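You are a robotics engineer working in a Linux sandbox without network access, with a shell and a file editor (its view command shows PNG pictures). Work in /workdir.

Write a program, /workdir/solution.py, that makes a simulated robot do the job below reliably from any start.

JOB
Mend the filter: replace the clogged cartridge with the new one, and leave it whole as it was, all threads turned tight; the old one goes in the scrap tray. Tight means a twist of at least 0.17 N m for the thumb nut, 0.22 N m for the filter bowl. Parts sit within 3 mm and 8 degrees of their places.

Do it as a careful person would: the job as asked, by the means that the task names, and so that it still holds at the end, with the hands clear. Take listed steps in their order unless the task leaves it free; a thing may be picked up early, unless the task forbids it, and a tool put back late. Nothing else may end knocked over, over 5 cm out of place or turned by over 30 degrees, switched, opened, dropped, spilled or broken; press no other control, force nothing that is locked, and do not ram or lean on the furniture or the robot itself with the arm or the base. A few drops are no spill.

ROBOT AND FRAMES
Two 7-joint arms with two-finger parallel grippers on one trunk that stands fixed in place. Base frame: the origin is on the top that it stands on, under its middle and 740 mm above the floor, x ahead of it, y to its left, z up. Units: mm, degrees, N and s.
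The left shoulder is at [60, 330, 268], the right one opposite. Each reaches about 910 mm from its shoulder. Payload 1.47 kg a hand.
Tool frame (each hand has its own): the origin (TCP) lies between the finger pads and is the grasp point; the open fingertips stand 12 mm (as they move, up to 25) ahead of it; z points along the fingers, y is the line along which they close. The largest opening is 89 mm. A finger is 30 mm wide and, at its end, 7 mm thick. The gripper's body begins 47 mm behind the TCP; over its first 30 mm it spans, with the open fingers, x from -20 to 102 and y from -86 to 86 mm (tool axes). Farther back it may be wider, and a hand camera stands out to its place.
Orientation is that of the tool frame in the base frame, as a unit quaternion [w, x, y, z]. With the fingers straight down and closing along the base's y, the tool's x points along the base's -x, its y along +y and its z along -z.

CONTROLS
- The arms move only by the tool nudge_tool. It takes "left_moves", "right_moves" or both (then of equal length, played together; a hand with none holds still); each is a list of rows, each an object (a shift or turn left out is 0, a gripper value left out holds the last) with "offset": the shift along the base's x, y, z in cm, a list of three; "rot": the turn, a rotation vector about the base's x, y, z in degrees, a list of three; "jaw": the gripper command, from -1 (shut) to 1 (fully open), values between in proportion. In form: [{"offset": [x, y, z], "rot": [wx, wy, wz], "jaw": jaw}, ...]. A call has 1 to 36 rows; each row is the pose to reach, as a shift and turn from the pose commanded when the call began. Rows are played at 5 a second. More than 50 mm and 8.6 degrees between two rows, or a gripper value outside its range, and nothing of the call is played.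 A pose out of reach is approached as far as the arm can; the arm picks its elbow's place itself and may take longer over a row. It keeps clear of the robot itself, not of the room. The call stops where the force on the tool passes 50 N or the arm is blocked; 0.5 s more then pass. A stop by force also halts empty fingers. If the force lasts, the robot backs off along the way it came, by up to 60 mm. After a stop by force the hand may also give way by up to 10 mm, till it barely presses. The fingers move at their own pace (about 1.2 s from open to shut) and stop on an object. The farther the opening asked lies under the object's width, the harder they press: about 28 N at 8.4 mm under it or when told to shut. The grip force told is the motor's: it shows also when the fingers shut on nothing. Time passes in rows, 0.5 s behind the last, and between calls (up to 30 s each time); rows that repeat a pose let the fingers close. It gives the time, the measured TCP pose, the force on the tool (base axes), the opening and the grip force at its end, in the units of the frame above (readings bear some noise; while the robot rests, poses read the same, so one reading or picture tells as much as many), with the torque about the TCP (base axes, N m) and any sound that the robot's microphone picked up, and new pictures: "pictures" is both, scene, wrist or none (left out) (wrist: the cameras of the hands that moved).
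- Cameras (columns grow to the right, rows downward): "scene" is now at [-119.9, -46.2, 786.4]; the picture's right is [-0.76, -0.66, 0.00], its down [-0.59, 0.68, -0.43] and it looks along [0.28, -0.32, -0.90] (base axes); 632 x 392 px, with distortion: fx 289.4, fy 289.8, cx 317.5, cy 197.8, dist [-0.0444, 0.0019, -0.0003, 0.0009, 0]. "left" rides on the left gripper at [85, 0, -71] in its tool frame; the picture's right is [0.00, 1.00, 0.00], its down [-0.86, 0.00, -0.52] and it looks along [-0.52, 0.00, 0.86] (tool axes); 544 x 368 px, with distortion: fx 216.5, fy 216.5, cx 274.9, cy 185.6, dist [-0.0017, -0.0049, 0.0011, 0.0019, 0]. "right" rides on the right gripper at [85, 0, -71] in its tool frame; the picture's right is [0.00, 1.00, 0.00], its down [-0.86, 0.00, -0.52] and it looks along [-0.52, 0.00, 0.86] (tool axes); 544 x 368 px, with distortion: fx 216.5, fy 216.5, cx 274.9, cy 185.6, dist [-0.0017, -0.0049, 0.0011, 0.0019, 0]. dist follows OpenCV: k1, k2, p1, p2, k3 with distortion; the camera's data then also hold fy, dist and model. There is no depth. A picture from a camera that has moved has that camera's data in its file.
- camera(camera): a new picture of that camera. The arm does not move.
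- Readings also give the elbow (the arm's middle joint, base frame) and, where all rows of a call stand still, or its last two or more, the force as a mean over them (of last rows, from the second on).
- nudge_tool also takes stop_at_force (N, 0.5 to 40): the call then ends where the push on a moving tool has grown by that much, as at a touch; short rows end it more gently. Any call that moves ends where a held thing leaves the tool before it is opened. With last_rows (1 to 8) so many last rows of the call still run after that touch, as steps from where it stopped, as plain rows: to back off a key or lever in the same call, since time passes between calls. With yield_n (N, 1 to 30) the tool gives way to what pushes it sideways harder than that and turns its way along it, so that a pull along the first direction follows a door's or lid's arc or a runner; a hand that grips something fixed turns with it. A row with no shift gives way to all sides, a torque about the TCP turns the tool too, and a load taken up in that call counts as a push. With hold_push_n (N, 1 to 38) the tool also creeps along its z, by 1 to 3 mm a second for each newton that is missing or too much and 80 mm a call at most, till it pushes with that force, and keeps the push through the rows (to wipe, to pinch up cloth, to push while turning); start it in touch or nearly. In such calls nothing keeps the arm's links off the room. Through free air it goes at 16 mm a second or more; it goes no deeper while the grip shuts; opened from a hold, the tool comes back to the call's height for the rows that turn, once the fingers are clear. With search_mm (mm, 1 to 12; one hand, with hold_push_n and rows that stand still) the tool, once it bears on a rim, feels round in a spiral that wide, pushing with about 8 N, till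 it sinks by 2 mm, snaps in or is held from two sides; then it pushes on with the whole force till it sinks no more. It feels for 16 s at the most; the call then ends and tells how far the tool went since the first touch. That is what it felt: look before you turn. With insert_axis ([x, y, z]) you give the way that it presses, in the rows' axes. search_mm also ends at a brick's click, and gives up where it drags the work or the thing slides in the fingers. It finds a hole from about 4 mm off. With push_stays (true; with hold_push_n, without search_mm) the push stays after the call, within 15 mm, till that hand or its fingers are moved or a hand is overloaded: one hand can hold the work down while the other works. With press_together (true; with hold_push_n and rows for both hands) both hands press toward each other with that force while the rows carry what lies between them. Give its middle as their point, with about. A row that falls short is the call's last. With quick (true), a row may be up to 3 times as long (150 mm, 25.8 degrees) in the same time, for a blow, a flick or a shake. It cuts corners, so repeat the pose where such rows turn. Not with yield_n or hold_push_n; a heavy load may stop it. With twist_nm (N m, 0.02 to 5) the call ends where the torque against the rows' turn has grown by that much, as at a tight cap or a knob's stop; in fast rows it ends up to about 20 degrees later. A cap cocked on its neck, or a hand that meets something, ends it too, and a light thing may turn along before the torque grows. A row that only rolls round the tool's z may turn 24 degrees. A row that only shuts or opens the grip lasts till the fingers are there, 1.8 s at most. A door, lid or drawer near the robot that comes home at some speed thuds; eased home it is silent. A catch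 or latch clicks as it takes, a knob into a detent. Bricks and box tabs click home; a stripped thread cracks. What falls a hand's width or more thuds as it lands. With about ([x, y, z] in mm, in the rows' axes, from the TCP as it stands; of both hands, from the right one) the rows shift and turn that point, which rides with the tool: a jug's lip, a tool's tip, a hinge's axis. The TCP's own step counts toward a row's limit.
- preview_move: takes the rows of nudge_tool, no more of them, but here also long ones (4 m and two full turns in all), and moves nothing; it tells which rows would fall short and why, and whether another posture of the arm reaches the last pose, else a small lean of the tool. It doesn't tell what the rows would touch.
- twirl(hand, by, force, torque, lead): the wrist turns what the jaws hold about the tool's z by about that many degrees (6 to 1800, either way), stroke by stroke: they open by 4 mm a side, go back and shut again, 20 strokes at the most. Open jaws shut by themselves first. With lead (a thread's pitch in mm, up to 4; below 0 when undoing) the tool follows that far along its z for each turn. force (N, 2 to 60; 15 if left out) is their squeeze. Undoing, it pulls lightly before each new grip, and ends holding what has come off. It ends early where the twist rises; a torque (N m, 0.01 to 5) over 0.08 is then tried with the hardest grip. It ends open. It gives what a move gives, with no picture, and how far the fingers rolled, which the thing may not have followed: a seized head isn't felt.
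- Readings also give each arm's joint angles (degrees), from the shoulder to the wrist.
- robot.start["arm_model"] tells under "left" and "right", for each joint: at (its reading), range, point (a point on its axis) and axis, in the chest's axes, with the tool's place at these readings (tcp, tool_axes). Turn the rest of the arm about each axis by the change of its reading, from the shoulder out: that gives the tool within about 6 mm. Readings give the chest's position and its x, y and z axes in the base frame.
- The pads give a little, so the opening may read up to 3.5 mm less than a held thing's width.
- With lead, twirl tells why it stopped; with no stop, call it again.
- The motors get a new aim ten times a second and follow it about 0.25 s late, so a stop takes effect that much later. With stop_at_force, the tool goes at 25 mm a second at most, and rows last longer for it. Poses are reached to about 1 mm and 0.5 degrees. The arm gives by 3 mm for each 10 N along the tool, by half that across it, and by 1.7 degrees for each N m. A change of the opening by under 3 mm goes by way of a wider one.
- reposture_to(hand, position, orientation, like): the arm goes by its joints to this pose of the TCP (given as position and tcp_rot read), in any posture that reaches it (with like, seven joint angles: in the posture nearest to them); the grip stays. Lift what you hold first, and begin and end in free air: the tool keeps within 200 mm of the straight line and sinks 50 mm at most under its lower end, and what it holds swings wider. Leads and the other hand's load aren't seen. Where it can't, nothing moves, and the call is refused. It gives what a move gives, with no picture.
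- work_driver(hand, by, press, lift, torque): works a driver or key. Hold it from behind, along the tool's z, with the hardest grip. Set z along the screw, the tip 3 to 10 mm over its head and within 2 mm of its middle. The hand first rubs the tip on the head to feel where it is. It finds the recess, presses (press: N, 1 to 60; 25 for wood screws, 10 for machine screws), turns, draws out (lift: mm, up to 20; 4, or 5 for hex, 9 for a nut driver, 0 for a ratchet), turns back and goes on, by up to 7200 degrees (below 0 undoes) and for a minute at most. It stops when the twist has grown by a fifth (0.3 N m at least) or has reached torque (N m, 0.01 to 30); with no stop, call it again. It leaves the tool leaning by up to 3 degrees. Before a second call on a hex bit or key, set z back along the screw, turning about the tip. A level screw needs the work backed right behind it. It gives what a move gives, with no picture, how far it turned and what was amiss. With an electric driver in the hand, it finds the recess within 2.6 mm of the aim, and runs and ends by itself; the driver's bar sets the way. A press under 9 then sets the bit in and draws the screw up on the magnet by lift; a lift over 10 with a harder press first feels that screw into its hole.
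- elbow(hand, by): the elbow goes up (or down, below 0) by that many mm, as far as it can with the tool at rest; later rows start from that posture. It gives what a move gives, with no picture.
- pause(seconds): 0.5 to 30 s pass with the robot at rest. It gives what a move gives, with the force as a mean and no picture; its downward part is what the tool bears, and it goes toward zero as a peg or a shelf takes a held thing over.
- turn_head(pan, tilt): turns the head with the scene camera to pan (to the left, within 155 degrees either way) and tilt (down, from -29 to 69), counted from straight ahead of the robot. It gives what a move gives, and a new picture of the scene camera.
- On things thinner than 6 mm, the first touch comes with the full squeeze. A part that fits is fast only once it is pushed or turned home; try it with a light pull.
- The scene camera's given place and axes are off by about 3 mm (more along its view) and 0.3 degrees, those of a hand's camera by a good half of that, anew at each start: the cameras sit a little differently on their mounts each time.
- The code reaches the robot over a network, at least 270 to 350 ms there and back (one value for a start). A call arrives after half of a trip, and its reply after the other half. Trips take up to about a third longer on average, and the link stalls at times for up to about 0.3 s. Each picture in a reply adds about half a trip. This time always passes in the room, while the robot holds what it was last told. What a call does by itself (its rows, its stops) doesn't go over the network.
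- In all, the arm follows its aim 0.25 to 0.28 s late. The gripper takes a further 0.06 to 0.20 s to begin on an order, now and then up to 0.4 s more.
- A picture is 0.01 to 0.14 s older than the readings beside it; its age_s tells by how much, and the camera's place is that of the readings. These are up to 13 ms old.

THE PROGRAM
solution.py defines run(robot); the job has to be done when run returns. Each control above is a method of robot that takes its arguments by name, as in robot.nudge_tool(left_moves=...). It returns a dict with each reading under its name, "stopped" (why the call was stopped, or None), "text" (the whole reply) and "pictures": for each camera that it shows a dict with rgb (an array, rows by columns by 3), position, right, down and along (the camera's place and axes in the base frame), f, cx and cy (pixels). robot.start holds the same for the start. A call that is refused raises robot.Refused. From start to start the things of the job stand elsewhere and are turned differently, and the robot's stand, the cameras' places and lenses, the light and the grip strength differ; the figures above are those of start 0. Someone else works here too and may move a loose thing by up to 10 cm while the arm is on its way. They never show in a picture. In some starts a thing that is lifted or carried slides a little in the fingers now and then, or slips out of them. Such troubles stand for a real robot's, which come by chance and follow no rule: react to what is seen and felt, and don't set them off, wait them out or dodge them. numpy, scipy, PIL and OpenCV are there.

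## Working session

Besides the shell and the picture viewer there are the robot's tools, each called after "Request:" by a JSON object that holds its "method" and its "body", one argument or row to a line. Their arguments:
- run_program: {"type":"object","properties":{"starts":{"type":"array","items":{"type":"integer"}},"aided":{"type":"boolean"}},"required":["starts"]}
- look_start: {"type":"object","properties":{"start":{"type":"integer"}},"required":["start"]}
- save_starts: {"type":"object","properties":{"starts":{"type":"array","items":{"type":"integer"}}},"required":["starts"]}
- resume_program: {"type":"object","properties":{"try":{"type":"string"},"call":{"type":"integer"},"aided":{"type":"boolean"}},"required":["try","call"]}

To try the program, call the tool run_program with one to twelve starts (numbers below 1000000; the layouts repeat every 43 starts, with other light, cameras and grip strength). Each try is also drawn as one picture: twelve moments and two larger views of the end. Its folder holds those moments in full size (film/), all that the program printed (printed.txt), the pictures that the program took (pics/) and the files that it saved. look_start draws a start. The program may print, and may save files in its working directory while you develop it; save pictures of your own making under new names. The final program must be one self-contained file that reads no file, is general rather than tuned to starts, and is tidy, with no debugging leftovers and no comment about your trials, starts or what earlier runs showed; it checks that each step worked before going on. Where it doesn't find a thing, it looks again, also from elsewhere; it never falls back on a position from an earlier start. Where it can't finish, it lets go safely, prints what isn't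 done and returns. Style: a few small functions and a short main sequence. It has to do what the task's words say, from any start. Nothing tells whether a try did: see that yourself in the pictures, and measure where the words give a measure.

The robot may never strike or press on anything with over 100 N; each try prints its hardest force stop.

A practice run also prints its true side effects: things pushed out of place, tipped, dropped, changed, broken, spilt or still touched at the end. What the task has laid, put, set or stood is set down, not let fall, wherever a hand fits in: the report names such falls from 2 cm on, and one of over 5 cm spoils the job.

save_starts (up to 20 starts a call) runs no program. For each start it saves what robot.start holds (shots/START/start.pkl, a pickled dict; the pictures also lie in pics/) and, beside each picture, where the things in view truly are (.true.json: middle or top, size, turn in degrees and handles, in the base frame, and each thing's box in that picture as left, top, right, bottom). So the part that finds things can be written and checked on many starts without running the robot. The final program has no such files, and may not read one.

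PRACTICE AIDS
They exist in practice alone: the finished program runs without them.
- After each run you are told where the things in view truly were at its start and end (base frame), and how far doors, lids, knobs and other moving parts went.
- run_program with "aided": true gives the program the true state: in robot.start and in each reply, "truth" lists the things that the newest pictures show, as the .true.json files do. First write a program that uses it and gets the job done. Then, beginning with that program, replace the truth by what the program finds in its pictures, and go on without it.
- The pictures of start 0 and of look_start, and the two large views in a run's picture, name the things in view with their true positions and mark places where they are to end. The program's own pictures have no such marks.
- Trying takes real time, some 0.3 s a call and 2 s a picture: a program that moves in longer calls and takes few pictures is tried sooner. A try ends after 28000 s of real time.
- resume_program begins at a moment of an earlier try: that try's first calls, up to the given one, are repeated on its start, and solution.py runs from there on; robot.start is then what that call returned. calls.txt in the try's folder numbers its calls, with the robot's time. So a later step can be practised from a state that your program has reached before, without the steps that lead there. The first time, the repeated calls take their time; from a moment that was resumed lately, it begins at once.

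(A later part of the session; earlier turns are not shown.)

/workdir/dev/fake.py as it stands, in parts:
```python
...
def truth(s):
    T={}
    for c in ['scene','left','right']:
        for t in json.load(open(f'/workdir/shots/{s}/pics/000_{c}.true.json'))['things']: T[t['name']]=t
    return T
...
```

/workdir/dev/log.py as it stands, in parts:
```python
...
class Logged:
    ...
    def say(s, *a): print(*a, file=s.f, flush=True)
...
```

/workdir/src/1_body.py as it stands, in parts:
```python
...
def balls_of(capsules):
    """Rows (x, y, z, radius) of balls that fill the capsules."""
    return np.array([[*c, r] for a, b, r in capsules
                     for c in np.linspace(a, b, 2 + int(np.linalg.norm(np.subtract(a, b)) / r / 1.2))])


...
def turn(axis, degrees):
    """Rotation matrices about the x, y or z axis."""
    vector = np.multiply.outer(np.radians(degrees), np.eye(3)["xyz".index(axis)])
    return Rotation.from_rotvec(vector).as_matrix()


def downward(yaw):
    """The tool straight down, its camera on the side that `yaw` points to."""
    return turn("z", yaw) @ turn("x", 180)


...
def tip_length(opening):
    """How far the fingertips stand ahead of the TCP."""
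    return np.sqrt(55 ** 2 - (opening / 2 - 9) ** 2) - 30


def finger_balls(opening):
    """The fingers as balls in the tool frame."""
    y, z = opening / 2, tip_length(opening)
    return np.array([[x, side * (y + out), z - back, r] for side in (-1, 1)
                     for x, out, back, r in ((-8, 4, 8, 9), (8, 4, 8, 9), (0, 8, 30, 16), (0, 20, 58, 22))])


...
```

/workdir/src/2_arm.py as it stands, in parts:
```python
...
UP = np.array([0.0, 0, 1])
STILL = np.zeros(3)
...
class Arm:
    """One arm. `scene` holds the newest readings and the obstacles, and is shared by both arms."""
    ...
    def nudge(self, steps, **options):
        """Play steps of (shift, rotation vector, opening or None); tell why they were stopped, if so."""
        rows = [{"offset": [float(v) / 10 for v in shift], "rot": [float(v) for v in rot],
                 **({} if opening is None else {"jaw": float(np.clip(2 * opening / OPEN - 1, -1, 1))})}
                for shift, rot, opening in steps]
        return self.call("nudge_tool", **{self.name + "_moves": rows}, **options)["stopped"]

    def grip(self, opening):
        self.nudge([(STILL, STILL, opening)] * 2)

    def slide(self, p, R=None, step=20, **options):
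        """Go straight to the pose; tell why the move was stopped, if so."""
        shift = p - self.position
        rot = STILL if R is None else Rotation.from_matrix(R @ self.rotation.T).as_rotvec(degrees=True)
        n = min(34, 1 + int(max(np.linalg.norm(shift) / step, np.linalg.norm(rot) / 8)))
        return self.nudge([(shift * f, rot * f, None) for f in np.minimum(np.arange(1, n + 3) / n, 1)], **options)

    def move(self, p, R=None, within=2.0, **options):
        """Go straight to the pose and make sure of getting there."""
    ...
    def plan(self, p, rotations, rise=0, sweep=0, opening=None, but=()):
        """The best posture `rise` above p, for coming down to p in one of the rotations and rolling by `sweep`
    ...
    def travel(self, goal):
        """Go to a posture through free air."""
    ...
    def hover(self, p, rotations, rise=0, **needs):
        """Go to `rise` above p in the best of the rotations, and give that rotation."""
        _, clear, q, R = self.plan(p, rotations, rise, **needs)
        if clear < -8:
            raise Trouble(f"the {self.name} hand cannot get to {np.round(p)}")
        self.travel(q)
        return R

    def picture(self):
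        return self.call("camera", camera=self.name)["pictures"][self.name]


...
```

```bash
cd /workdir && cat dev/fake.py dev/ft.py dev/kin.py dev/sheet.py; cat shots/0/pics/*scene*.true.json | head -80; sed -n 1,60p runs/012_start0/log.txt | cut -c1-260
```

```text
import pickle, numpy as np, json
from scipy.spatial.transform import Rotation
def truth(s):
    T={}
    for c in ['scene','left','right']:
        for t in json.load(open(f'/workdir/shots/{s}/pics/000_{c}.true.json'))['things']: T[t['name']]=t
    return T
class Fake:
    class Refused(Exception): pass
    def __init__(s,start,G):
        s.G=G; s.start=pickle.load(open(f'/workdir/shots/{start}/start.pkl','rb')); s.now={k:v for k,v in s.start.items()}; s.n=0; s.trace=[]
    def set(s,h,q):
        (p,),(R,)=s.G['tool_poses'](h,q)
        s.now.update({h+'_joint angles':list(q),h+'_position':list(p),h+'_tcp_rot':list(np.roll(Rotation.from_matrix(R).as_quat(),1))}); s.n+=1
        s.trace.append((h,np.round(q).astype(int).tolist(),np.round(p).astype(int).tolist(),int(np.degrees(np.arccos(np.clip(-R[2,2],-1,1))))))
        return dict(s.now,stopped=None,pictures={})
    def reposture_to(s,hand,position,orientation,like): return s.set(hand,np.array(like))
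    def camera(s,camera): return dict(s.now,pictures={camera:None})
    def nudge_tool(s,left_moves=None,right_moves=None,**k):
        h='left' if left_moves else 'right'; rows=left_moves or right_moves; assert len(rows)<=36
        q=np.array(s.now[h+'_joint angles']); (p0,),(R0,)=s.G['tool_poses'](h,q)
        for r in rows:
            p=p0+np.array(r['offset'])*10; R=Rotation.from_rotvec(r['rot'],degrees=True).as_matrix()@R0
            for it in range(6):
                P,RR=s.G['tool_poses'](h,np.vstack([q,q+np.eye(7)*.01]))
                e=np.c_[p-P,Rotation.from_matrix(R@RR.transpose(0,2,1)).as_rotvec()*300]
                J=(e[0]-e[1:]).T/.01
                q=np.clip(q+np.linalg.lstsq(J,e[0],rcond=1e-3)[0].clip(-15,15),s.G['JOINT_MIN']-5,s.G['JOINT_MAX']+5)
            if 'jaw' in r: s.now[h+'_gripper_width']=(r['jaw']+1)*44.5
        return s.set(h,q)
import sys,time; sys.path.insert(0,'/workdir/dev')
from fake import *
G={}; exec(open(sys.argv[1]).read(),G)
class L:
    def say(s,*a): print(*a)
G['LOG']=L()
for s in map(int,sys.argv[2:]):
    r=Fake(s,G); r.truth=truth(s); t=time.time()
    try: G['run'](r)
    finally: print(s,r.n,round(time.time()-t,1),max(x[3] for x in r.trace)); print(r.trace[:8])
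import numpy as np, cv2
def Rx(a): c,s=np.cos(a),np.sin(a); return np.array([[1,0,0],[0,c,-s],[0,s,c]])
def Rz(a): c,s=np.cos(a),np.sin(a); return np.array([[c,-s,0],[s,c,0],[0,0,1]])
OFF=np.array([[0,0,268],[0,0,0],[0,-293,0],[52.5,0,0],[77.5,-342.5,0],[0,0,0],[76,97,0]],float)
TW=np.radians([0,-90,90,90,90,90,-90])
BASE={'left':np.array([60.,330,0]),'right':np.array([60.,-330,0])}
SG={'left':np.array([-1,1,-1,1,-1,1,-1]),'right':np.ones(7)}
def frames(h,q):
    p=BASE[h].copy();R=np.eye(3);out=[]
    for o,t,a in zip(OFF,TW,np.radians(q*SG[h]*np.array([1,1,1,-1,1,1,1])+np.array([0,0,0,180,0,0,0]))):
        p=p+R@o;R=R@Rx(t)@Rz(a);out.append((p,R))
    return out
def project(p,X):
    X=np.atleast_2d(X)-p['position']
    z=X@p['along'];x=X@p['right']/z;y=X@p['down']/z
    k1,k2,p1,p2,k3=p.get('dist',[0]*5);r=x*x+y*y;g=1+k1*r+k2*r*r+k3*r**3
    return np.c_[p['cx']+p['f']*(x*g+2*p1*x*y+p2*(r+2*x*x)),p['cy']+p.get('fy',p['f'])*(y*g+p1*(r+2*y*y)+2*p2*x*y)],z
# capsules in the right arm's link frames: link, a, b, r
CAPS=[(0,(0,0,-260),(0,0,0),47),(0,(0,0,0),(0,65,0),48),
(1,(0,0,65),(0,-115,65),46),(1,(0,-125,55),(0,-125,0),44),(1,(0,-125,0),(0,-220,0),43),
(2,(0,0,-80),(52,0,0),43),(2,(52,0,0),(52,-60,0),44),
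(3,(0,0,60),(70,-100,50),42),(3,(75,-110,40),(77,-110,0),42),(3,(77,-110,0),(77,-210,0),42),
(4,(0,0,-140),(0,70,-70),32),(4,(0,70,-70),(0,65,0),36),
(5,(0,0,-10),(0,0,10),42),(5,(0,0,5),(76,0,5),42),(5,(76,0,0),(76,90,0),42),
(6,(0,0,10),(0,0,70),42),(6,(0,-25,70),(0,25,70),38),(6,(0,-65,100),(0,65,100),22),(6,(0,-50,110),(0,-50,150),14),(6,(0,50,110),(0,50,150),14),
(6,(40,0,50),(90,0,72),20),(6,(-55,0,55),(-55,0,65),28)]
MAST=[((0,0,0),(0,0,40),52),((45,0,75),(-75,0,85),30),((0,0,90),(-135,0,620),22),((-135,0,620),(-140,0,790),24)]
def caps(h,q):
    fr=frames('right',np.array(q));M=np.array([1,1 if h=='right' else -1,1])
    return [((fr[i][0]+fr[i][1]@np.array(a))*M,(fr[i][0]+fr[i][1]@np.array(b))*M,r) for i,a,b,r in CAPS]
import sys,cv2,numpy as np
# sheet.py cols scale files...
c=int(sys.argv[1]);k=float(sys.argv[2]);ims=[]
for f in sys.argv[3:]:
    im=cv2.imread(f);im=cv2.resize(im,(int(544*k),int(368*k)),interpolation=cv2.INTER_AREA if k<1 else cv2.INTER_CUBIC)
    cv2.putText(im,f.split('/')[-1][:-4],(3,14),0,.5,(0,0,255),1);ims.append(im)
while len(ims)%c: ims.append(ims[0]*0)
cv2.imwrite('/workdir/v.png',np.vstack([np.hstack(ims[i:i+c]) for i in range(0,len(ims),c)]))
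{"time_s": 0.0, "things": [{"name": "new cartridge", "centre": [109.0, 79.0, 35.0], "size": [40.0, 40.0, 70.0], "yaw": 99.0, "tilt": 0, "foot_top_z": [0.0, 70.0], "box": [203, 297, 229, 317]}, {"name": "seal plate", "centre": [0.0, -170.0, 137.0], "size": [37.0, 37.0, 11.0], "yaw": 90.0, "tilt": 0, "foot_top_z": [132.0, 143.0], "box": [308, 242, 324, 259]}, {"name": "thumb nut", "centre": [0.0, -170.0, 149.0], "size": [25.0, 25.0, 13.0], "yaw": 90.0, "tilt": 0, "foot_top_z": [143.0, 156.0], "box": [310, 243, 322, 255]}, {"name": "filter bowl", "centre": [0.0, -170.0, 109.0], "size": [57.0, 57.0, 118.0], "yaw": 90.0, "tilt": 0, "foot_top_z": [50.0, 168.0], "box": [303, 235, 329, 270]}, {"name": "clogged cartridge", "centre": [0.0, -170.0, 97.0], "size": [40.0, 40.0, 70.0], "yaw": 90.0, "tilt": 0, "foot_top_z": [62.0, 132.0], "box": [307, 249, 325, 266]}, {"name": "scrap tray", "top": [0.0, -500.0, 4.0], "size": [140.0, 110.0], "yaw": 90.0}]}1 t2 r repose<travel [ 470.5 -263.1  587.3] yaw-109 tilt46 F [ 0.4 -0.1  0. ] Tz 0.01 w 88.8 0.1 q [-16, -37, 16, 109, 10, 60, 117] qerr1    
2 t3 r repose<travel [312.9 -94.8 886.9] yaw-58 tilt94 F [ 0.2  0.1 -1. ] Tz -0.01 w 88.8 0.1 q [17, -38, 12, 91, 9, 32, 87] qerr2    
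3 t5 r repose<travel [  44.4 -226.8 1095.1] yaw-53 tilt141 F [ 0.  -0.8 -1.1] Tz 0.01 w 88.8 0.1 q [52, -39, 8, 72, 7, 5, 58] qerr2    
4 t7 r repose<travel [  26.6 -573.6 1112.3] yaw-59 tilt172 F [0.2 0.4 0.2] Tz 0.0 w 88.8 0.1 q [83, -39, 0, 54, -1, -23, 38] qerr9    
5 t9 r repose<travel [ 311.1 -763.1  939.9] yaw-60 tilt125 F [-0.3  0.2 -0.6] Tz 0.02 w 88.8 0.1 q [119, -41, -3, 36, 2, -50, 3] qerr3    
6 t11 l grip<take_off [317.9 -39.8 380.9] yaw180 tilt0 F [-0.1  0.1  0. ] Tz -0.01 w 70.7 0.1 q      [50.0, -300.0]
plan filter bowl 75 26.678653905739495 [ 67.9   7.6  30.4 109.4  -4.3  64.  -80. ]
7 t14 l repose<travel<over_filter<take_off [   1.2 -169.7  329.9] yaw180 tilt0 F [ 0.3 -0.3  0.2] Tz 0.0 w 70.7 0.1 q [58, 6, 41, 94, -4, 81, -80] qerr0    
8 t16 l repose<travel<over_filter<take_off [   0.3 -170.4  224.7] yaw180 tilt0 F [-1.1  0.8 -0.1] Tz -0.02 w 70.7 0.1 q [67, 8, 32, 109, -5, 64, -80] qerr1    
9 t18 l slide<move<take_off [   0.6 -169.7  225. ] yaw-180 tilt0 F [-0.   0.1 -0.4] Tz 0.0 w 70.7 0.1 q      [130.0, -250.0]
10 t19 l slide<move<take_off [  -0.2 -170.3  226.1] yaw180 tilt0 F [0.5 0.1 0.2] Tz 0.02 w 70.7 0.0 q      [130.0, -250.0]
11 t21 l slide<move<take_off [  -0.2 -170.2  225. ] yaw180 tilt0 F [ 0.  -0.3 -0.2] Tz -0.03 w 70.7 0.0 q      [130.0, -250.0]
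12 camera left picture<take_off [('new c', [109.0, 79.0, 35.0], 99.0, 0), ('seal ', [0.0, -170.0, 137.0], 90.0, 0), ('thumb', [0.0, -170.0, 149.0], 90.0, 0), ('filte', [0.0, -170.0, 109.0], 90.0, 0), ('clogg', [0.0, -170.0, 97.0], 90.0, 0)]
13 t26 l slide<move<take_off [   0.2 -169.5  144.9] yaw-180 tilt0 F [-0.1 -0.1  0. ] Tz -0.02 w 70.7 0.1 q   {'stop_at_force': 6}   [130.0, -260.0]
14 camera left picture<take_off [('new c', [109.0, 79.0, 35.0], 99.0, 0), ('seal ', [0.0, -170.0, 137.0], 90.0, 0), ('thumb', [0.0, -170.0, 149.0], 90.0, 0), ('filte', [0.0, -170.0, 109.0], 90.0, 0), ('clogg', [0.0, -170.0, 97.0], 90.0, 0)]
15 t28 l roll<unscrew<take_off [   0.3 -169.5  145.3] yaw105 tilt0 F [0.  0.5 0.3] Tz -0.02 w 70.7 0.1 q      [50.0, -330.0]
16 t29 l slide<move<unscrew<take_off [  -0.4 -170.4  145.3] yaw105 tilt0 F [0.2 0.  0. ] Tz -0.01 w 70.7 0.1 q      [50.0, -330.0]
17 t30 l slide<move<unscrew<take_off [  -0.4 -170.3  145.2] yaw105 tilt0 F [ 0.   0.2 -0.2] Tz -0.01 w 70.7 0.1 q      [50.0, -330.0]
18 t32 l slide<move<unscrew<take_off [  -0.4 -170.3  145.2] yaw105 tilt0 F [0.3 0.2 0.3] Tz -0.03 w 70.7 0.1 q      [50.0, -330.0]
19 t33 l slide<move<unscrew<take_off [   0.4 -169.4  145.3] yaw105 tilt0 F [-0.2 -0.   0.1] Tz -0.02 w 70.7 0.0 q      [50.0, -330.0]
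20 t37 l roll<unscrew<take_off [  -0.2 -170.5  146.8] yaw-105 tilt0 F [-3.6 -7.7 -7.7] Tz -0.02 w 56.6 27.5 q      [200.0, -180.0]
21 camera left picture<unscrew<take_off [('new c', [109.0, 79.0, 35.0], 99.0, 0), ('seal ', [0.0, -170.0, 137.0], 90.0, 0), ('thumb', [0.0, -170.0, 149.0], 90.0, 0), ('filte', [0.0, -170.0, 110.0], -120.0, 0), ('clogg', [0.0, -170.0, 97.0], 90.0, 0)]
22 t39 l slide<unscrew<take_off [  -0.2 -170.5  146.8] yaw-105 tilt1 F [-2.7 -2.8 -0.5] Tz -0.02 w 56.6 27.2 q   {'stop_at_force': 6} STOP 3 (left hand): the force on the tool changed by as much as w  [200.0, -180.0]
23 t41 l grip<unscrew<take_off [   0.9 -168.6  147.1] yaw-105 tilt0 F [-0.6 -0.4 -0.2] Tz 0.01 w 70.7 0.0 q      [200.0, -180.0]
24 t43 l roll<unscrew<take_off [   1.2 -169.   146.9] yaw105 tilt0 F [0.8 0.1 0.1] Tz 0.03 w 70.7 0.2 q      [50.0, -330.0]
25 t45 l slide<move<unscrew<take_off [  -0.1 -170.5  146.9] yaw105 tilt0 F [-0.1 -0.3  0.4] Tz -0.02 w 70.7 0.1 q      [50.0, -330.0]
26 t46 l slide<move<unscrew<take_off [   0.2 -169.7  146.6] yaw105 tilt0 F [0.2 0.1 0.1] Tz 0.04 w 70.7 0.1 q      [50.0, -330.0]
27 t50 l roll<unscrew<take_off [   0.2 -170.1  148. ] yaw-105 tilt0 F [ 0.3 -5.5 -5.9] Tz -0.06 w 56.8 26.9 q      [200.0, -40.0]
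28 t52 l slide<unscrew<take_off [   0.2 -170.2  148. ] yaw-105 tilt0 F [-0.1 -1.   0.5] Tz 0.09 w 56.8 27.2 q   {'stop_at_force': 6} STOP 3 (left hand): the force on the tool changed by as much as w  [200.0, -180.0]
29 t53 l grip<unscrew<take_off [  -0.6 -169.3  147.9] yaw-105 tilt0 F [ 0.  -0.3 -0.2] Tz -0.02 w 71.4 0.0 q      [200.0, -180.0]
30 t56 l roll<unscrew<take_off [  -0.2 -169.3  147.6] yaw105 tilt0 F [ 0.3  0.  -0.1] Tz -0.01 w 71.4 0.1 q      [50.0, -330.0]
31 t57 l slide<move<unscrew<take_off [  -0.2 -170.6  148.1] yaw105 tilt0 F [-0.1 -0.1  0.2] Tz 0.02 w 71.4 0.1 q      [50.0, -330.0]
32 t59 l slide<move<unscrew<take_off [  -0.  -169.1  148.2] yaw105 tilt0 F [ 0.1 -0.2 -0.1] Tz 0.02 w 71.4 0.0 q      [50.0, -330.0]
33 t60 l slide<move<unscrew<take_off [  -0.1 -170.3  147.9] yaw105 tilt0 F [ 0.1 -0.2 -0.2] Tz -0.01 w 71.4 0.0 q      [50.0, -330.0]
34 t64 l roll<unscrew<take_off [   0.1 -169.5  149.2] yaw-105 tilt0 F [-1.8 -0.1 -9.3] Tz 0.04 w 56.5 27.4 q      [200.0, -20.0]
35 camera left picture<unscrew<take_off [('new c', [109.0, 79.0, 35.0], 99.0, 0), ('seal ', [0.0, -170.0, 137.0], 90.0, 0), ('thumb', [0.0, -170.0, 149.0], 90.0, 0), ('filte', [0.0, -170.0, 113.0], -179.0, 0), ('clogg', [0.0, -170.0, 97.0], 90.0, 0)]
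36 t66 l slide<unscrew<take_off [  -0.  -169.5  149.2] yaw-105 tilt0 F [-1.2  3.3 -4.6] Tz 0.02 w 56.5 27.2 q   {'stop_at_force': 6} STOP 4 (left hand): the force on the tool changed by as much as w  [200.0, -180.0]
37 t68 l grip<unscrew<take_off [   0.1 -169.6  149.3] yaw-105 tilt0 F [-0.4  0.9 -1.1] Tz 0.0 w 70.6 0.0 q      [200.0, -180.0]
38 t71 l roll<unscrew<take_off [  -0.7 -170.1  149.1] yaw105 tilt0 F [ 0.2  0.7 -0.4] Tz -0.03 w 70.6 0.1 q      [50.0, -330.0]
39 t72 l slide<move<unscrew<take_off [   1.  -170.7  149. ] yaw105 tilt0 F [ 0.1  0.2 -0.1] Tz 0.0 w 70.6 0.0 q      [50.0, -330.0]
40 t74 l slide<move<unscrew<take_off [   0.1 -169.4  148.9] yaw105 tilt0 F [-0.1  0.1  0.2] Tz -0.02 w 70.6 0.0 q      [50.0, -330.0]
41 t75 l slide<move<unscrew<take_off [  -0.4 -170.3  149.8] yaw105 tilt0 F [-0.3 -0.3 -0.1] Tz 0.02 w 70.6 0.1 q      [50.0, -330.0]
42 t77 l slide<move<unscrew<take_off [  -0.4 -169.8  148.7] yaw105 tilt0 F [-0.2  0.3 -0.1] Tz 0.01 w 70.6 0.0 q      [50.0, -330.0]
43 t81 l roll<unscrew<take_off [  -0.  -170.   150.2] yaw-105 tilt0 F [-0.8 -3.5 -5.7] Tz -0.01 w 56.3 27.4 q      [200.0, -20.0]
44 t82 l slide<unscrew<take_off [  -0.  -170.   150.2] yaw-105 tilt0 F [ 0.7 -1.1 -0.2] Tz 0.06 w 56.3 27.4 q   {'stop_at_force': 6} STOP 3 (left hand): the force on the tool changed by as much as w  [200.0, -20.0]
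45 t84 l grip<unscrew<take_off [  -0.  -170.   150.2] yaw-105 tilt0 F [-0.  -0.   0.3] Tz -0.02 w 70.9 0.0 q      [200.0, -20.0]
46 t86 l roll<unscrew<take_off [   0.1 -170.2  151. ] yaw105 tilt0 F [ 0.3  1.2 -0.7] Tz 0.0 w 70.9 0.1 q      [50.0, -180.0]
47 t88 l slide<move<unscrew<take_off [  -0.  -169.8  150.9] yaw105 tilt0 F [-0.1  0.2  0.1] Tz -0.01 w 70.9 0.1 q      [50.0, -180.0]
48 t89 l slide<move<unscrew<take_off [  -0.4 -170.2  150.7] yaw105 tilt0 F [-0.2 -0.3 -0.1] Tz -0.04 w 70.9 0.0 q      [50.0, -180.0]
49 t91 l slide<move<unscrew<take_off [   0.2 -169.7  149.7] yaw105 tilt0 F [-0.1 -0.4  0. ] Tz -0.01 w 70.9 0.0 q      [50.0, -330.0]
50 t92 l slide<move<unscrew<take_off [  -0.4 -170.4  150.5] yaw105 tilt0 F [-0.4 -0.2  0.1] Tz 0.03 w 70.9 0.1 q      [50.0, -190.0]
51 t96 l roll<unscrew<take_off [   0.1 -169.6  152.2] yaw-105 tilt0 F [ 0.7  2.3 -2.6] Tz 0.0 w 56.8 27.2 q      [200.0, -20.0]
52 camera left picture<unscrew<take_off [('new c', [109.0, 79.0, 35.0], 99.0, 0), ('seal ', [0.0, -170.0, 137.0], 90.0, 0), ('thumb', [0.0, -170.0, 149.0], 90.0, 0), ('filte', [0.0, -170.0, 115.0], 121.0, 0), ('clogg', [0.0, -170.0, 97.0], 90.0, 0)]
53 t98 l slide<unscrew<take_off [   0.1 -169.6  152.2] yaw-105 tilt0 F [ 0.4  1.9 -1.1] Tz 0.0 w 56.8 27.6 q   {'stop_at_force': 6} STOP 2 (left hand): the force on the tool changed by as much as w  [200.0, -20.0]
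54 t100 l grip<unscrew<take_off [   0.5 -170.4  152. ] yaw-105 tilt0 F [-0.3  0.3 -0.1] Tz -0.01 w 71.4 0.2 q      [200.0, -20.0]
55 t102 l roll<unscrew<take_off [   0.  -170.3  151.3] yaw105 tilt0 F [-0.2 -1.1 -0.5] Tz -0.01 w 71.4 0.0 q      [50.0, -170.0]
56 t104 l slide<move<unscrew<take_off [   0.  -170.   152.7] yaw105 tilt0 F [-0.1  0.  -0.2] Tz -0.02 w 71.4 0.0 q      [50.0, -170.0]
57 t105 l slide<move<unscrew<take_off [   0.1 -170.2  151.6] yaw105 tilt0 F [ 0.  -0.3  0.1] Tz -0.01 w 71.4 0.1 q      [50.0, -170.0]
58 t109 l roll<unscrew<take_off [  -0.4 -170.   152.8] yaw-105 tilt0 F [-0.8 -6.2 -7.3] Tz -0.03 w 56.2 27.0 q      [200.0, -20.0]
59 t110 l slide<unscrew<take_off [  -0.4 -170.   152.8] yaw-105 tilt0 F [ 0.  -1.6  0.7] Tz 0.07 w 56.2 26.5 q   {'stop_at_force': 6} STOP 3 (left hand): the force on the tool changed by as much as w  [200.0, -20.0]
```

```bash
cd /workdir && ls runs/012_start0 | head -100; tail -32 runs/012_start0/log.txt | cut -c1-330
```

```text
calls.txt
film
film.png
log.txt
p012l.pkl
p014l.pkl
p021l.pkl
p035l.pkl
p052l.pkl
p067l.pkl
p077l.pkl
p079l.pkl
p082l.pkl
p085l.pkl
p088l.pkl
p096l.pkl
p098l.pkl
p105l.pkl
p122l.pkl
p137l.pkl
p152l.pkl
p167l.pkl
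p184l.pkl
p199l.pkl
p216l.pkl
p218l.pkl
p220l.pkl
p224l.pkl
p227l.pkl
p230l.pkl
p239l.pkl
p241l.pkl
p247l.pkl
p249l.pkl
p254l.pkl
p257l.pkl
p260l.pkl
p270l.pkl
p272l.pkl
p277l.pkl
p279l.pkl
p283l.pkl
p286l.pkl
p289l.pkl
p293l.pkl
p294s.pkl
p296l.pkl
pics
printed.txt
solution.py
266 t485 l slide<move<take_off [   1.  -170.4  225.3] yaw-20 tilt0 F [ 0.1 -0.1  0.1] Tz -0.03 w 54.1 0.1 q      [290.0, -90.0]
267 t486 l slide<move<take_off [  -1.4 -169.6  224.9] yaw-20 tilt0 F [-0.4 -0.  -0.2] Tz 0.04 w 54.1 0.1 q      [290.0, -90.0]
268 t488 l slide<move<take_off [   0.6 -169.6  225. ] yaw-20 tilt0 F [0.2 0.2 0. ] Tz -0.02 w 54.1 0.2 q      [290.0, -90.0]
269 t489 l slide<move<take_off [  -0.2 -170.1  225.2] yaw-20 tilt0 F [-0.1 -0.1 -0. ] Tz -0.01 w 54.1 0.1 q      [290.0, -90.0]
270 camera left picture<take_off [('new c', [109.0, 79.0, 35.0], 99.0, 0), ('seal ', [150.0, -20.0, 6.0], 47.0, 0), ('thumb', [151.0, -100.0, 7.0], -116.0, 0), ('filte', [155.0, -200.0, 59.0], -124.0, 0), ('clogg', [0.0, -170.0, 97.0], 90.0, 0)]
271 t495 l slide<move<take_off [   0.6 -170.8  123.9] yaw-20 tilt0 F [-0.1 -0.2 -0.2] Tz 0.01 w 54.1 0.0 q   {'stop_at_force': 6}   [30.0, -90.0]
272 camera left picture<take_off [('new c', [109.0, 79.0, 35.0], 99.0, 0), ('seal ', [150.0, -20.0, 6.0], 47.0, 0), ('thumb', [151.0, -100.0, 7.0], -116.0, 0), ('filte', [155.0, -200.0, 59.0], -124.0, 0), ('clogg', [0.0, -170.0, 97.0], 90.0, 0)]
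273 t497 l slide<move<take_off [   0.3 -169.5  124.1] yaw-20 tilt0 F [ 0.3 -0.   0.1] Tz -0.01 w 54.1 0.1 q      [30.0, -90.0]
274 t498 l slide<move<take_off [  -0.7 -170.4  124. ] yaw-20 tilt0 F [ 0.1 -0.3 -0.2] Tz 0.01 w 54.1 0.0 q      [30.0, -90.0]
275 t500 l slide<move<take_off [   0.1 -169.7  124. ] yaw-20 tilt0 F [ 0.1  0.3 -0.2] Tz 0.0 w 54.1 0.1 q      [30.0, -90.0]
276 t502 l grip<take_off [   0.6 -170.4  124.1] yaw-20 tilt0 F [0.1 0.  0.1] Tz 0.02 w 39.2 27.4 q      [30.0, -90.0]
277 camera left picture<take_off [('new c', [109.0, 79.0, 35.0], 99.0, 0), ('seal ', [150.0, -20.0, 6.0], 47.0, 0), ('thumb', [151.0, -100.0, 7.0], -116.0, 0), ('filte', [155.0, -200.0, 59.0], -124.0, 0), ('clogg', [0.0, -170.0, 97.0], 90.0, 0)]
278 t509 l slide<move<take_off [  -0.6 -169.1  251.8] yaw-20 tilt0 F [-0.1  0.  -0.2] Tz -0.02 w 39.2 27.9 q   {'stop_at_force': 15}   [290.0, -90.0]
279 camera left picture<take_off [('new c', [109.0, 79.0, 35.0], 99.0, 0), ('seal ', [150.0, -20.0, 6.0], 47.0, 0), ('thumb', [151.0, -100.0, 7.0], -116.0, 0), ('filte', [155.0, -200.0, 59.0], -124.0, 0), ('clogg', [-1.0, -169.0, 225.0], 90.0, 0)]
280 t511 l repose<travel<hover<set_down [ -82.5 -195.2  239. ] yaw-34 tilt4 F [-0.2  0.2 -0.2] Tz 0.02 w 39.2 27.9 q [66, 23, 48, 93, -20, 76, 84] qerr1    
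281 t512 l repose<travel<hover<set_down [-129.9 -230.   260.6] yaw-40 tilt0 F [-0.3 -1.5 -0.5] Tz 0.04 w 39.2 27.4 q [64, 42, 70, 79, -39, 86, 91] qerr2    
282 t514 l repose<travel<hover<set_down [-129.1 -229.8  131.8] yaw-40 tilt0 F [ 0.1  0.5 -0.3] Tz -0.02 w 39.2 27.9 q [68, 40, 52, 93, -34, 64, 90] qerr1    
283 camera left picture<set_down [('new c', [109.0, 79.0, 35.0], 99.0, 0), ('seal ', [150.0, -20.0, 6.0], 47.0, 0), ('thumb', [151.0, -100.0, 7.0], -116.0, 0), ('filte', [155.0, -200.0, 59.0], -124.0, 0), ('clogg', [-130.0, -229.0, 105.0], 70.0, 0)]
284 t518 l slide<move<set_down [-130.4 -230.9   67.8] yaw-40 tilt0 F [ 0.1 -0.1 -0.6] Tz 0.0 w 39.2 28.1 q   {'stop_at_force': 5}   [280.0, -90.0]
285 t521 l slide<set_down [-131.3 -230.    62.3] yaw-40 tilt0 F [-0.7 -0.8 -0.5] Tz 0.01 w 39.2 28.0 q   {'stop_at_force': 3} STOP 9 (left hand): the force on the tool changed by as much as w  [280.0, -90.0]
286 camera left picture<set_down [('new c', [109.0, 79.0, 35.0], 99.0, 0), ('seal ', [150.0, -20.0, 6.0], 47.0, 0), ('thumb', [151.0, -100.0, 7.0], -116.0, 0), ('filte', [155.0, -200.0, 59.0], -124.0, 0), ('clogg', [-132.0, -229.0, 35.0], 69.0, 0)]
287 t523 l grip<set_down [-131.2 -229.9   62.3] yaw-40 tilt0 F [-0.2  0.3 -0.1] Tz 0.0 w 60.4 0.1 q      [280.0, -90.0]
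288 t525 l slide<move<set_down [-130.2 -230.4  130.3] yaw-40 tilt0 F [0.3 0.1 0.2] Tz 0.01 w 60.4 0.0 q      [280.0, -100.0]
289 camera left picture<set_down [('new c', [109.0, 79.0, 35.0], 99.0, 0), ('seal ', [150.0, -20.0, 6.0], 47.0, 0), ('thumb', [151.0, -100.0, 7.0], -116.0, 0), ('filte', [155.0, -200.0, 59.0], -124.0, 0), ('clogg', [-132.0, -229.0, 35.0], 69.0, 0)]
290 t536 l repose<travel<hover [ -84.7 -147.6  208.8] yaw-57 tilt27 F [-0.6 -0.6  0.4] Tz -0.03 w 60.4 0.0 q [57, 40, 61, 85, -14, 93, 61] qerr2    
291 t538 l repose<travel<hover [ -49.5 -150.3  397.5] yaw-34 tilt3 F [-1.4  0.6 -0.2] Tz 0.0 w 60.4 0.0 q [51, 12, 59, 80, -7, 95, 75] qerr1    
292 t539 l repose<travel<hover [  -0.2 -170.1  224.1] yaw-20 tilt0 F [-0.1  0.7  0. ] Tz -0.02 w 60.4 0.0 q [68, 8, 30, 109, -4, 64, 80] qerr0    
293 camera left picture [('new c', [109.0, 79.0, 35.0], 99.0, 0), ('seal ', [150.0, -20.0, 6.0], 47.0, 0), ('thumb', [151.0, -100.0, 7.0], -116.0, 0), ('filte', [155.0, -200.0, 59.0], -124.0, 0), ('clogg', [-132.0, -229.0, 35.0], 69.0, 0)]
294 camera scene  [('new c', [109.0, 79.0, 35.0], 99.0, 0), ('seal ', [150.0, -20.0, 6.0], 47.0, 0), ('thumb', [151.0, -100.0, 7.0], -116.0, 0), ('filte', [155.0, -200.0, 59.0], -124.0, 0), ('clogg', [-132.0, -229.0, 35.0], 69.0, 0)]
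295 t542 l slide<move [   0.4 -170.6  159.8] yaw-20 tilt0 F [0.1 0.1 0. ] Tz 0.02 w 60.4 0.0 q      [20.0, -90.0]
296 camera left picture [('new c', [109.0, 79.0, 35.0], 99.0, 0), ('seal ', [150.0, -20.0, 6.0], 47.0, 0), ('thumb', [151.0, -100.0, 7.0], -116.0, 0), ('filte', [155.0, -200.0, 59.0], -124.0, 0), ('clogg', [-132.0, -229.0, 35.0], 69.0, 0)]
cpu 14.3
```

```bash
cd /workdir && cat > dev/e7.py <<'EOF'

from collections import namedtuple
Part = namedtuple("Part", "name width height seat reach pitch")
BOWL = Part("filter bowl", 57, 118, 50, 44, 3.0)
NUT = Part("thumb nut", 25, 13, 143, 11, 1.0)
PLATE = Part("seal plate", 37, 11, 132, 9, 0)
OLD = Part("clogged cartridge", 40, 70, 62, 32, 0)
NEW = Part("new cartridge", 40, 70, 62, 32, 0)
def hold(part): return part.height - part.reach + tip_length(part.width)
def column(p, width, height):
    r = width / 2
    return balls_of([(p + UP * min(r / 2, height / 2), p + UP * max(height - r / 2, height / 2), r * 1.1)])
class Scene:
    def __init__(self, robot):
        self.readings = dict(robot.start); self.obstacles = {}; self.floor = 30
    def arm_balls(self, hand):
        return arm_balls(hand, self.readings[hand + "_joint angles"], finger_balls(self.readings[hand + "_gripper_width"]))[0]
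YAWS = [downward(y) for y in range(0, 360, 20)]
def roll(arm, by, lead=0, rate=20, first=(), last=(), **o):
    n = 1 + int(abs(by) / rate)
    return arm.nudge([*first, *((UP * lead * i / n, UP * by * i / n, None) for i in range(1, n + 1)), *((UP * (lead + dz), UP * by, w) for dz, w in last)], **o)
def over_filter(arm, axis, part, z, rise):
    for sweep in (75, 55, 40, 25) if part.pitch else (0,):
        _, clear, q, R = arm.plan(axis + UP * z, YAWS, rise, sweep, part.width + 14, ['filter'])
        if clear > 3: break
    LOG.say('plan', part.name, sweep, clear, q)
    arm.travel(q)
    return R, sweep
def pick(arm, spot, part):
    p = spot + UP * hold(part)
    del arm.scene.obstacles[part.name]
    arm.grip(part.width + 24)
    R = arm.hover(p, YAWS, 70); arm.picture()
    arm.move(p, R, step=8, stop_at_force=6)
    arm.grip(0)
    arm.move(p + UP * 70, R); arm.picture()
    arm.load = column(STILL, part.width, part.height) * [1, 1, -1, 1] + [0, 0, hold(part), 0]
def where(name): return np.array(LOG.truth[name]['centre']) * [1, 1, 0]
def run(robot):
    scene = Scene(robot)
    axis = np.array([0., -170, 0])
    scene.obstacles['filter'] = column(axis, 64, 168)
    spots = {NEW: (109, 79, 0), PLATE: (150, -20, 0), NUT: (151, -100, 0), BOWL: (155, -200, 0), OLD: (-132, -229, 0)}
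    for part, s in spots.items(): scene.obstacles[part.name] = column(np.array(s, float), part.width, part.height)
    arm = Arm(robot, 'left', scene)
    arm.move(axis + UP * 230)
    for part, off in ((NEW, (1.5, 0, 0)), (PLATE, (0, 1.5, 0)), (NUT, (0, 0, 0))):
        pick(arm, np.array(spots[part], float), part)
        z = part.seat + hold(part)
        top = 170 + hold(part)
        R, sweep = over_filter(arm, axis, part, z, top - z)
        if sweep: roll(arm, sweep); R = turn('z', sweep) @ R
        arm.move(axis + off + UP * top, R); arm.picture()
        if part is NEW:
            arm.slide(axis + off + UP * (z + 15), R, step=5, stop_at_force=4); arm.picture()
        arm.slide(axis + off + UP * (z - 3), R, step=1, stop_at_force=3); arm.picture()
        if arm.position[2] > z + 2 and part is not NUT:
            arm.nudge([(STILL, STILL, None)] * 4, hold_push_n=8, search_mm=4); LOG.say(scene.readings['text']); arm.picture()
        if part is NUT:
            for k in range(3):
                roll(arm, -2 * sweep, hold_push_n=4, twist_nm=0.1); LOG.say(scene.readings['text'][-600:]); arm.picture()
                arm.grip(part.width + 14); arm.picture()
                roll(arm, 2 * sweep); arm.grip(0)
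            return
        arm.grip(part.width + 14); arm.load = arm.load[:0]; arm.picture()
        arm.move(axis + UP * 230, R); arm.picture()
EOF
cat src/1_body.py src/2_arm.py dev/e7.py dev/log.py > solution.py
```

```text
(no output)
```

Request:
{"method": "resume_program", "body": {
  "try": "runs/012_start0",
  "call": 296,
  "aided": true
}}

```text
start 0: the program ran to its end; ended at 700 s after 86 calls; force stops 0; side effects: wf nut is still touched; picture: runs/013_start0/film.png
truly, at the start (base frame, mm): new cartridge middle [109.0, 79.0, 35.0], turned 99.0 degrees; seal plate middle [0.0, -170.0, 137.0], turned 90.0 degrees; thumb nut middle [0.0, -170.0, 149.0], turned 90.0 degrees; filter bowl middle [0.0, -170.0, 109.0], turned 90.0 degrees; clogged cartridge middle [0.0, -170.0, 97.0], turned 90.0 degrees; scrap tray top [0.0, -500.0, 4.0], turned 90.0 degrees
truly, at the end (base frame, mm): new cartridge middle [0.0, -170.0, 97.0], turned 76.0 degrees; seal plate middle [-1.0, -170.0, 137.0], turned 87.0 degrees; thumb nut middle [0.0, -170.0, 154.0], turned 90.0 degrees; filter bowl middle [154.0, -200.0, 59.0], turned -123.0 degrees; clogged cartridge middle [-131.0, -230.0, 35.0], turned 69.0 degrees; scrap tray middle [0.0, -500.0, 20.0], turned 90.0 degrees; leaflet middle [-247.0, 127.0, 133.0], turned 110.0 degrees
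```

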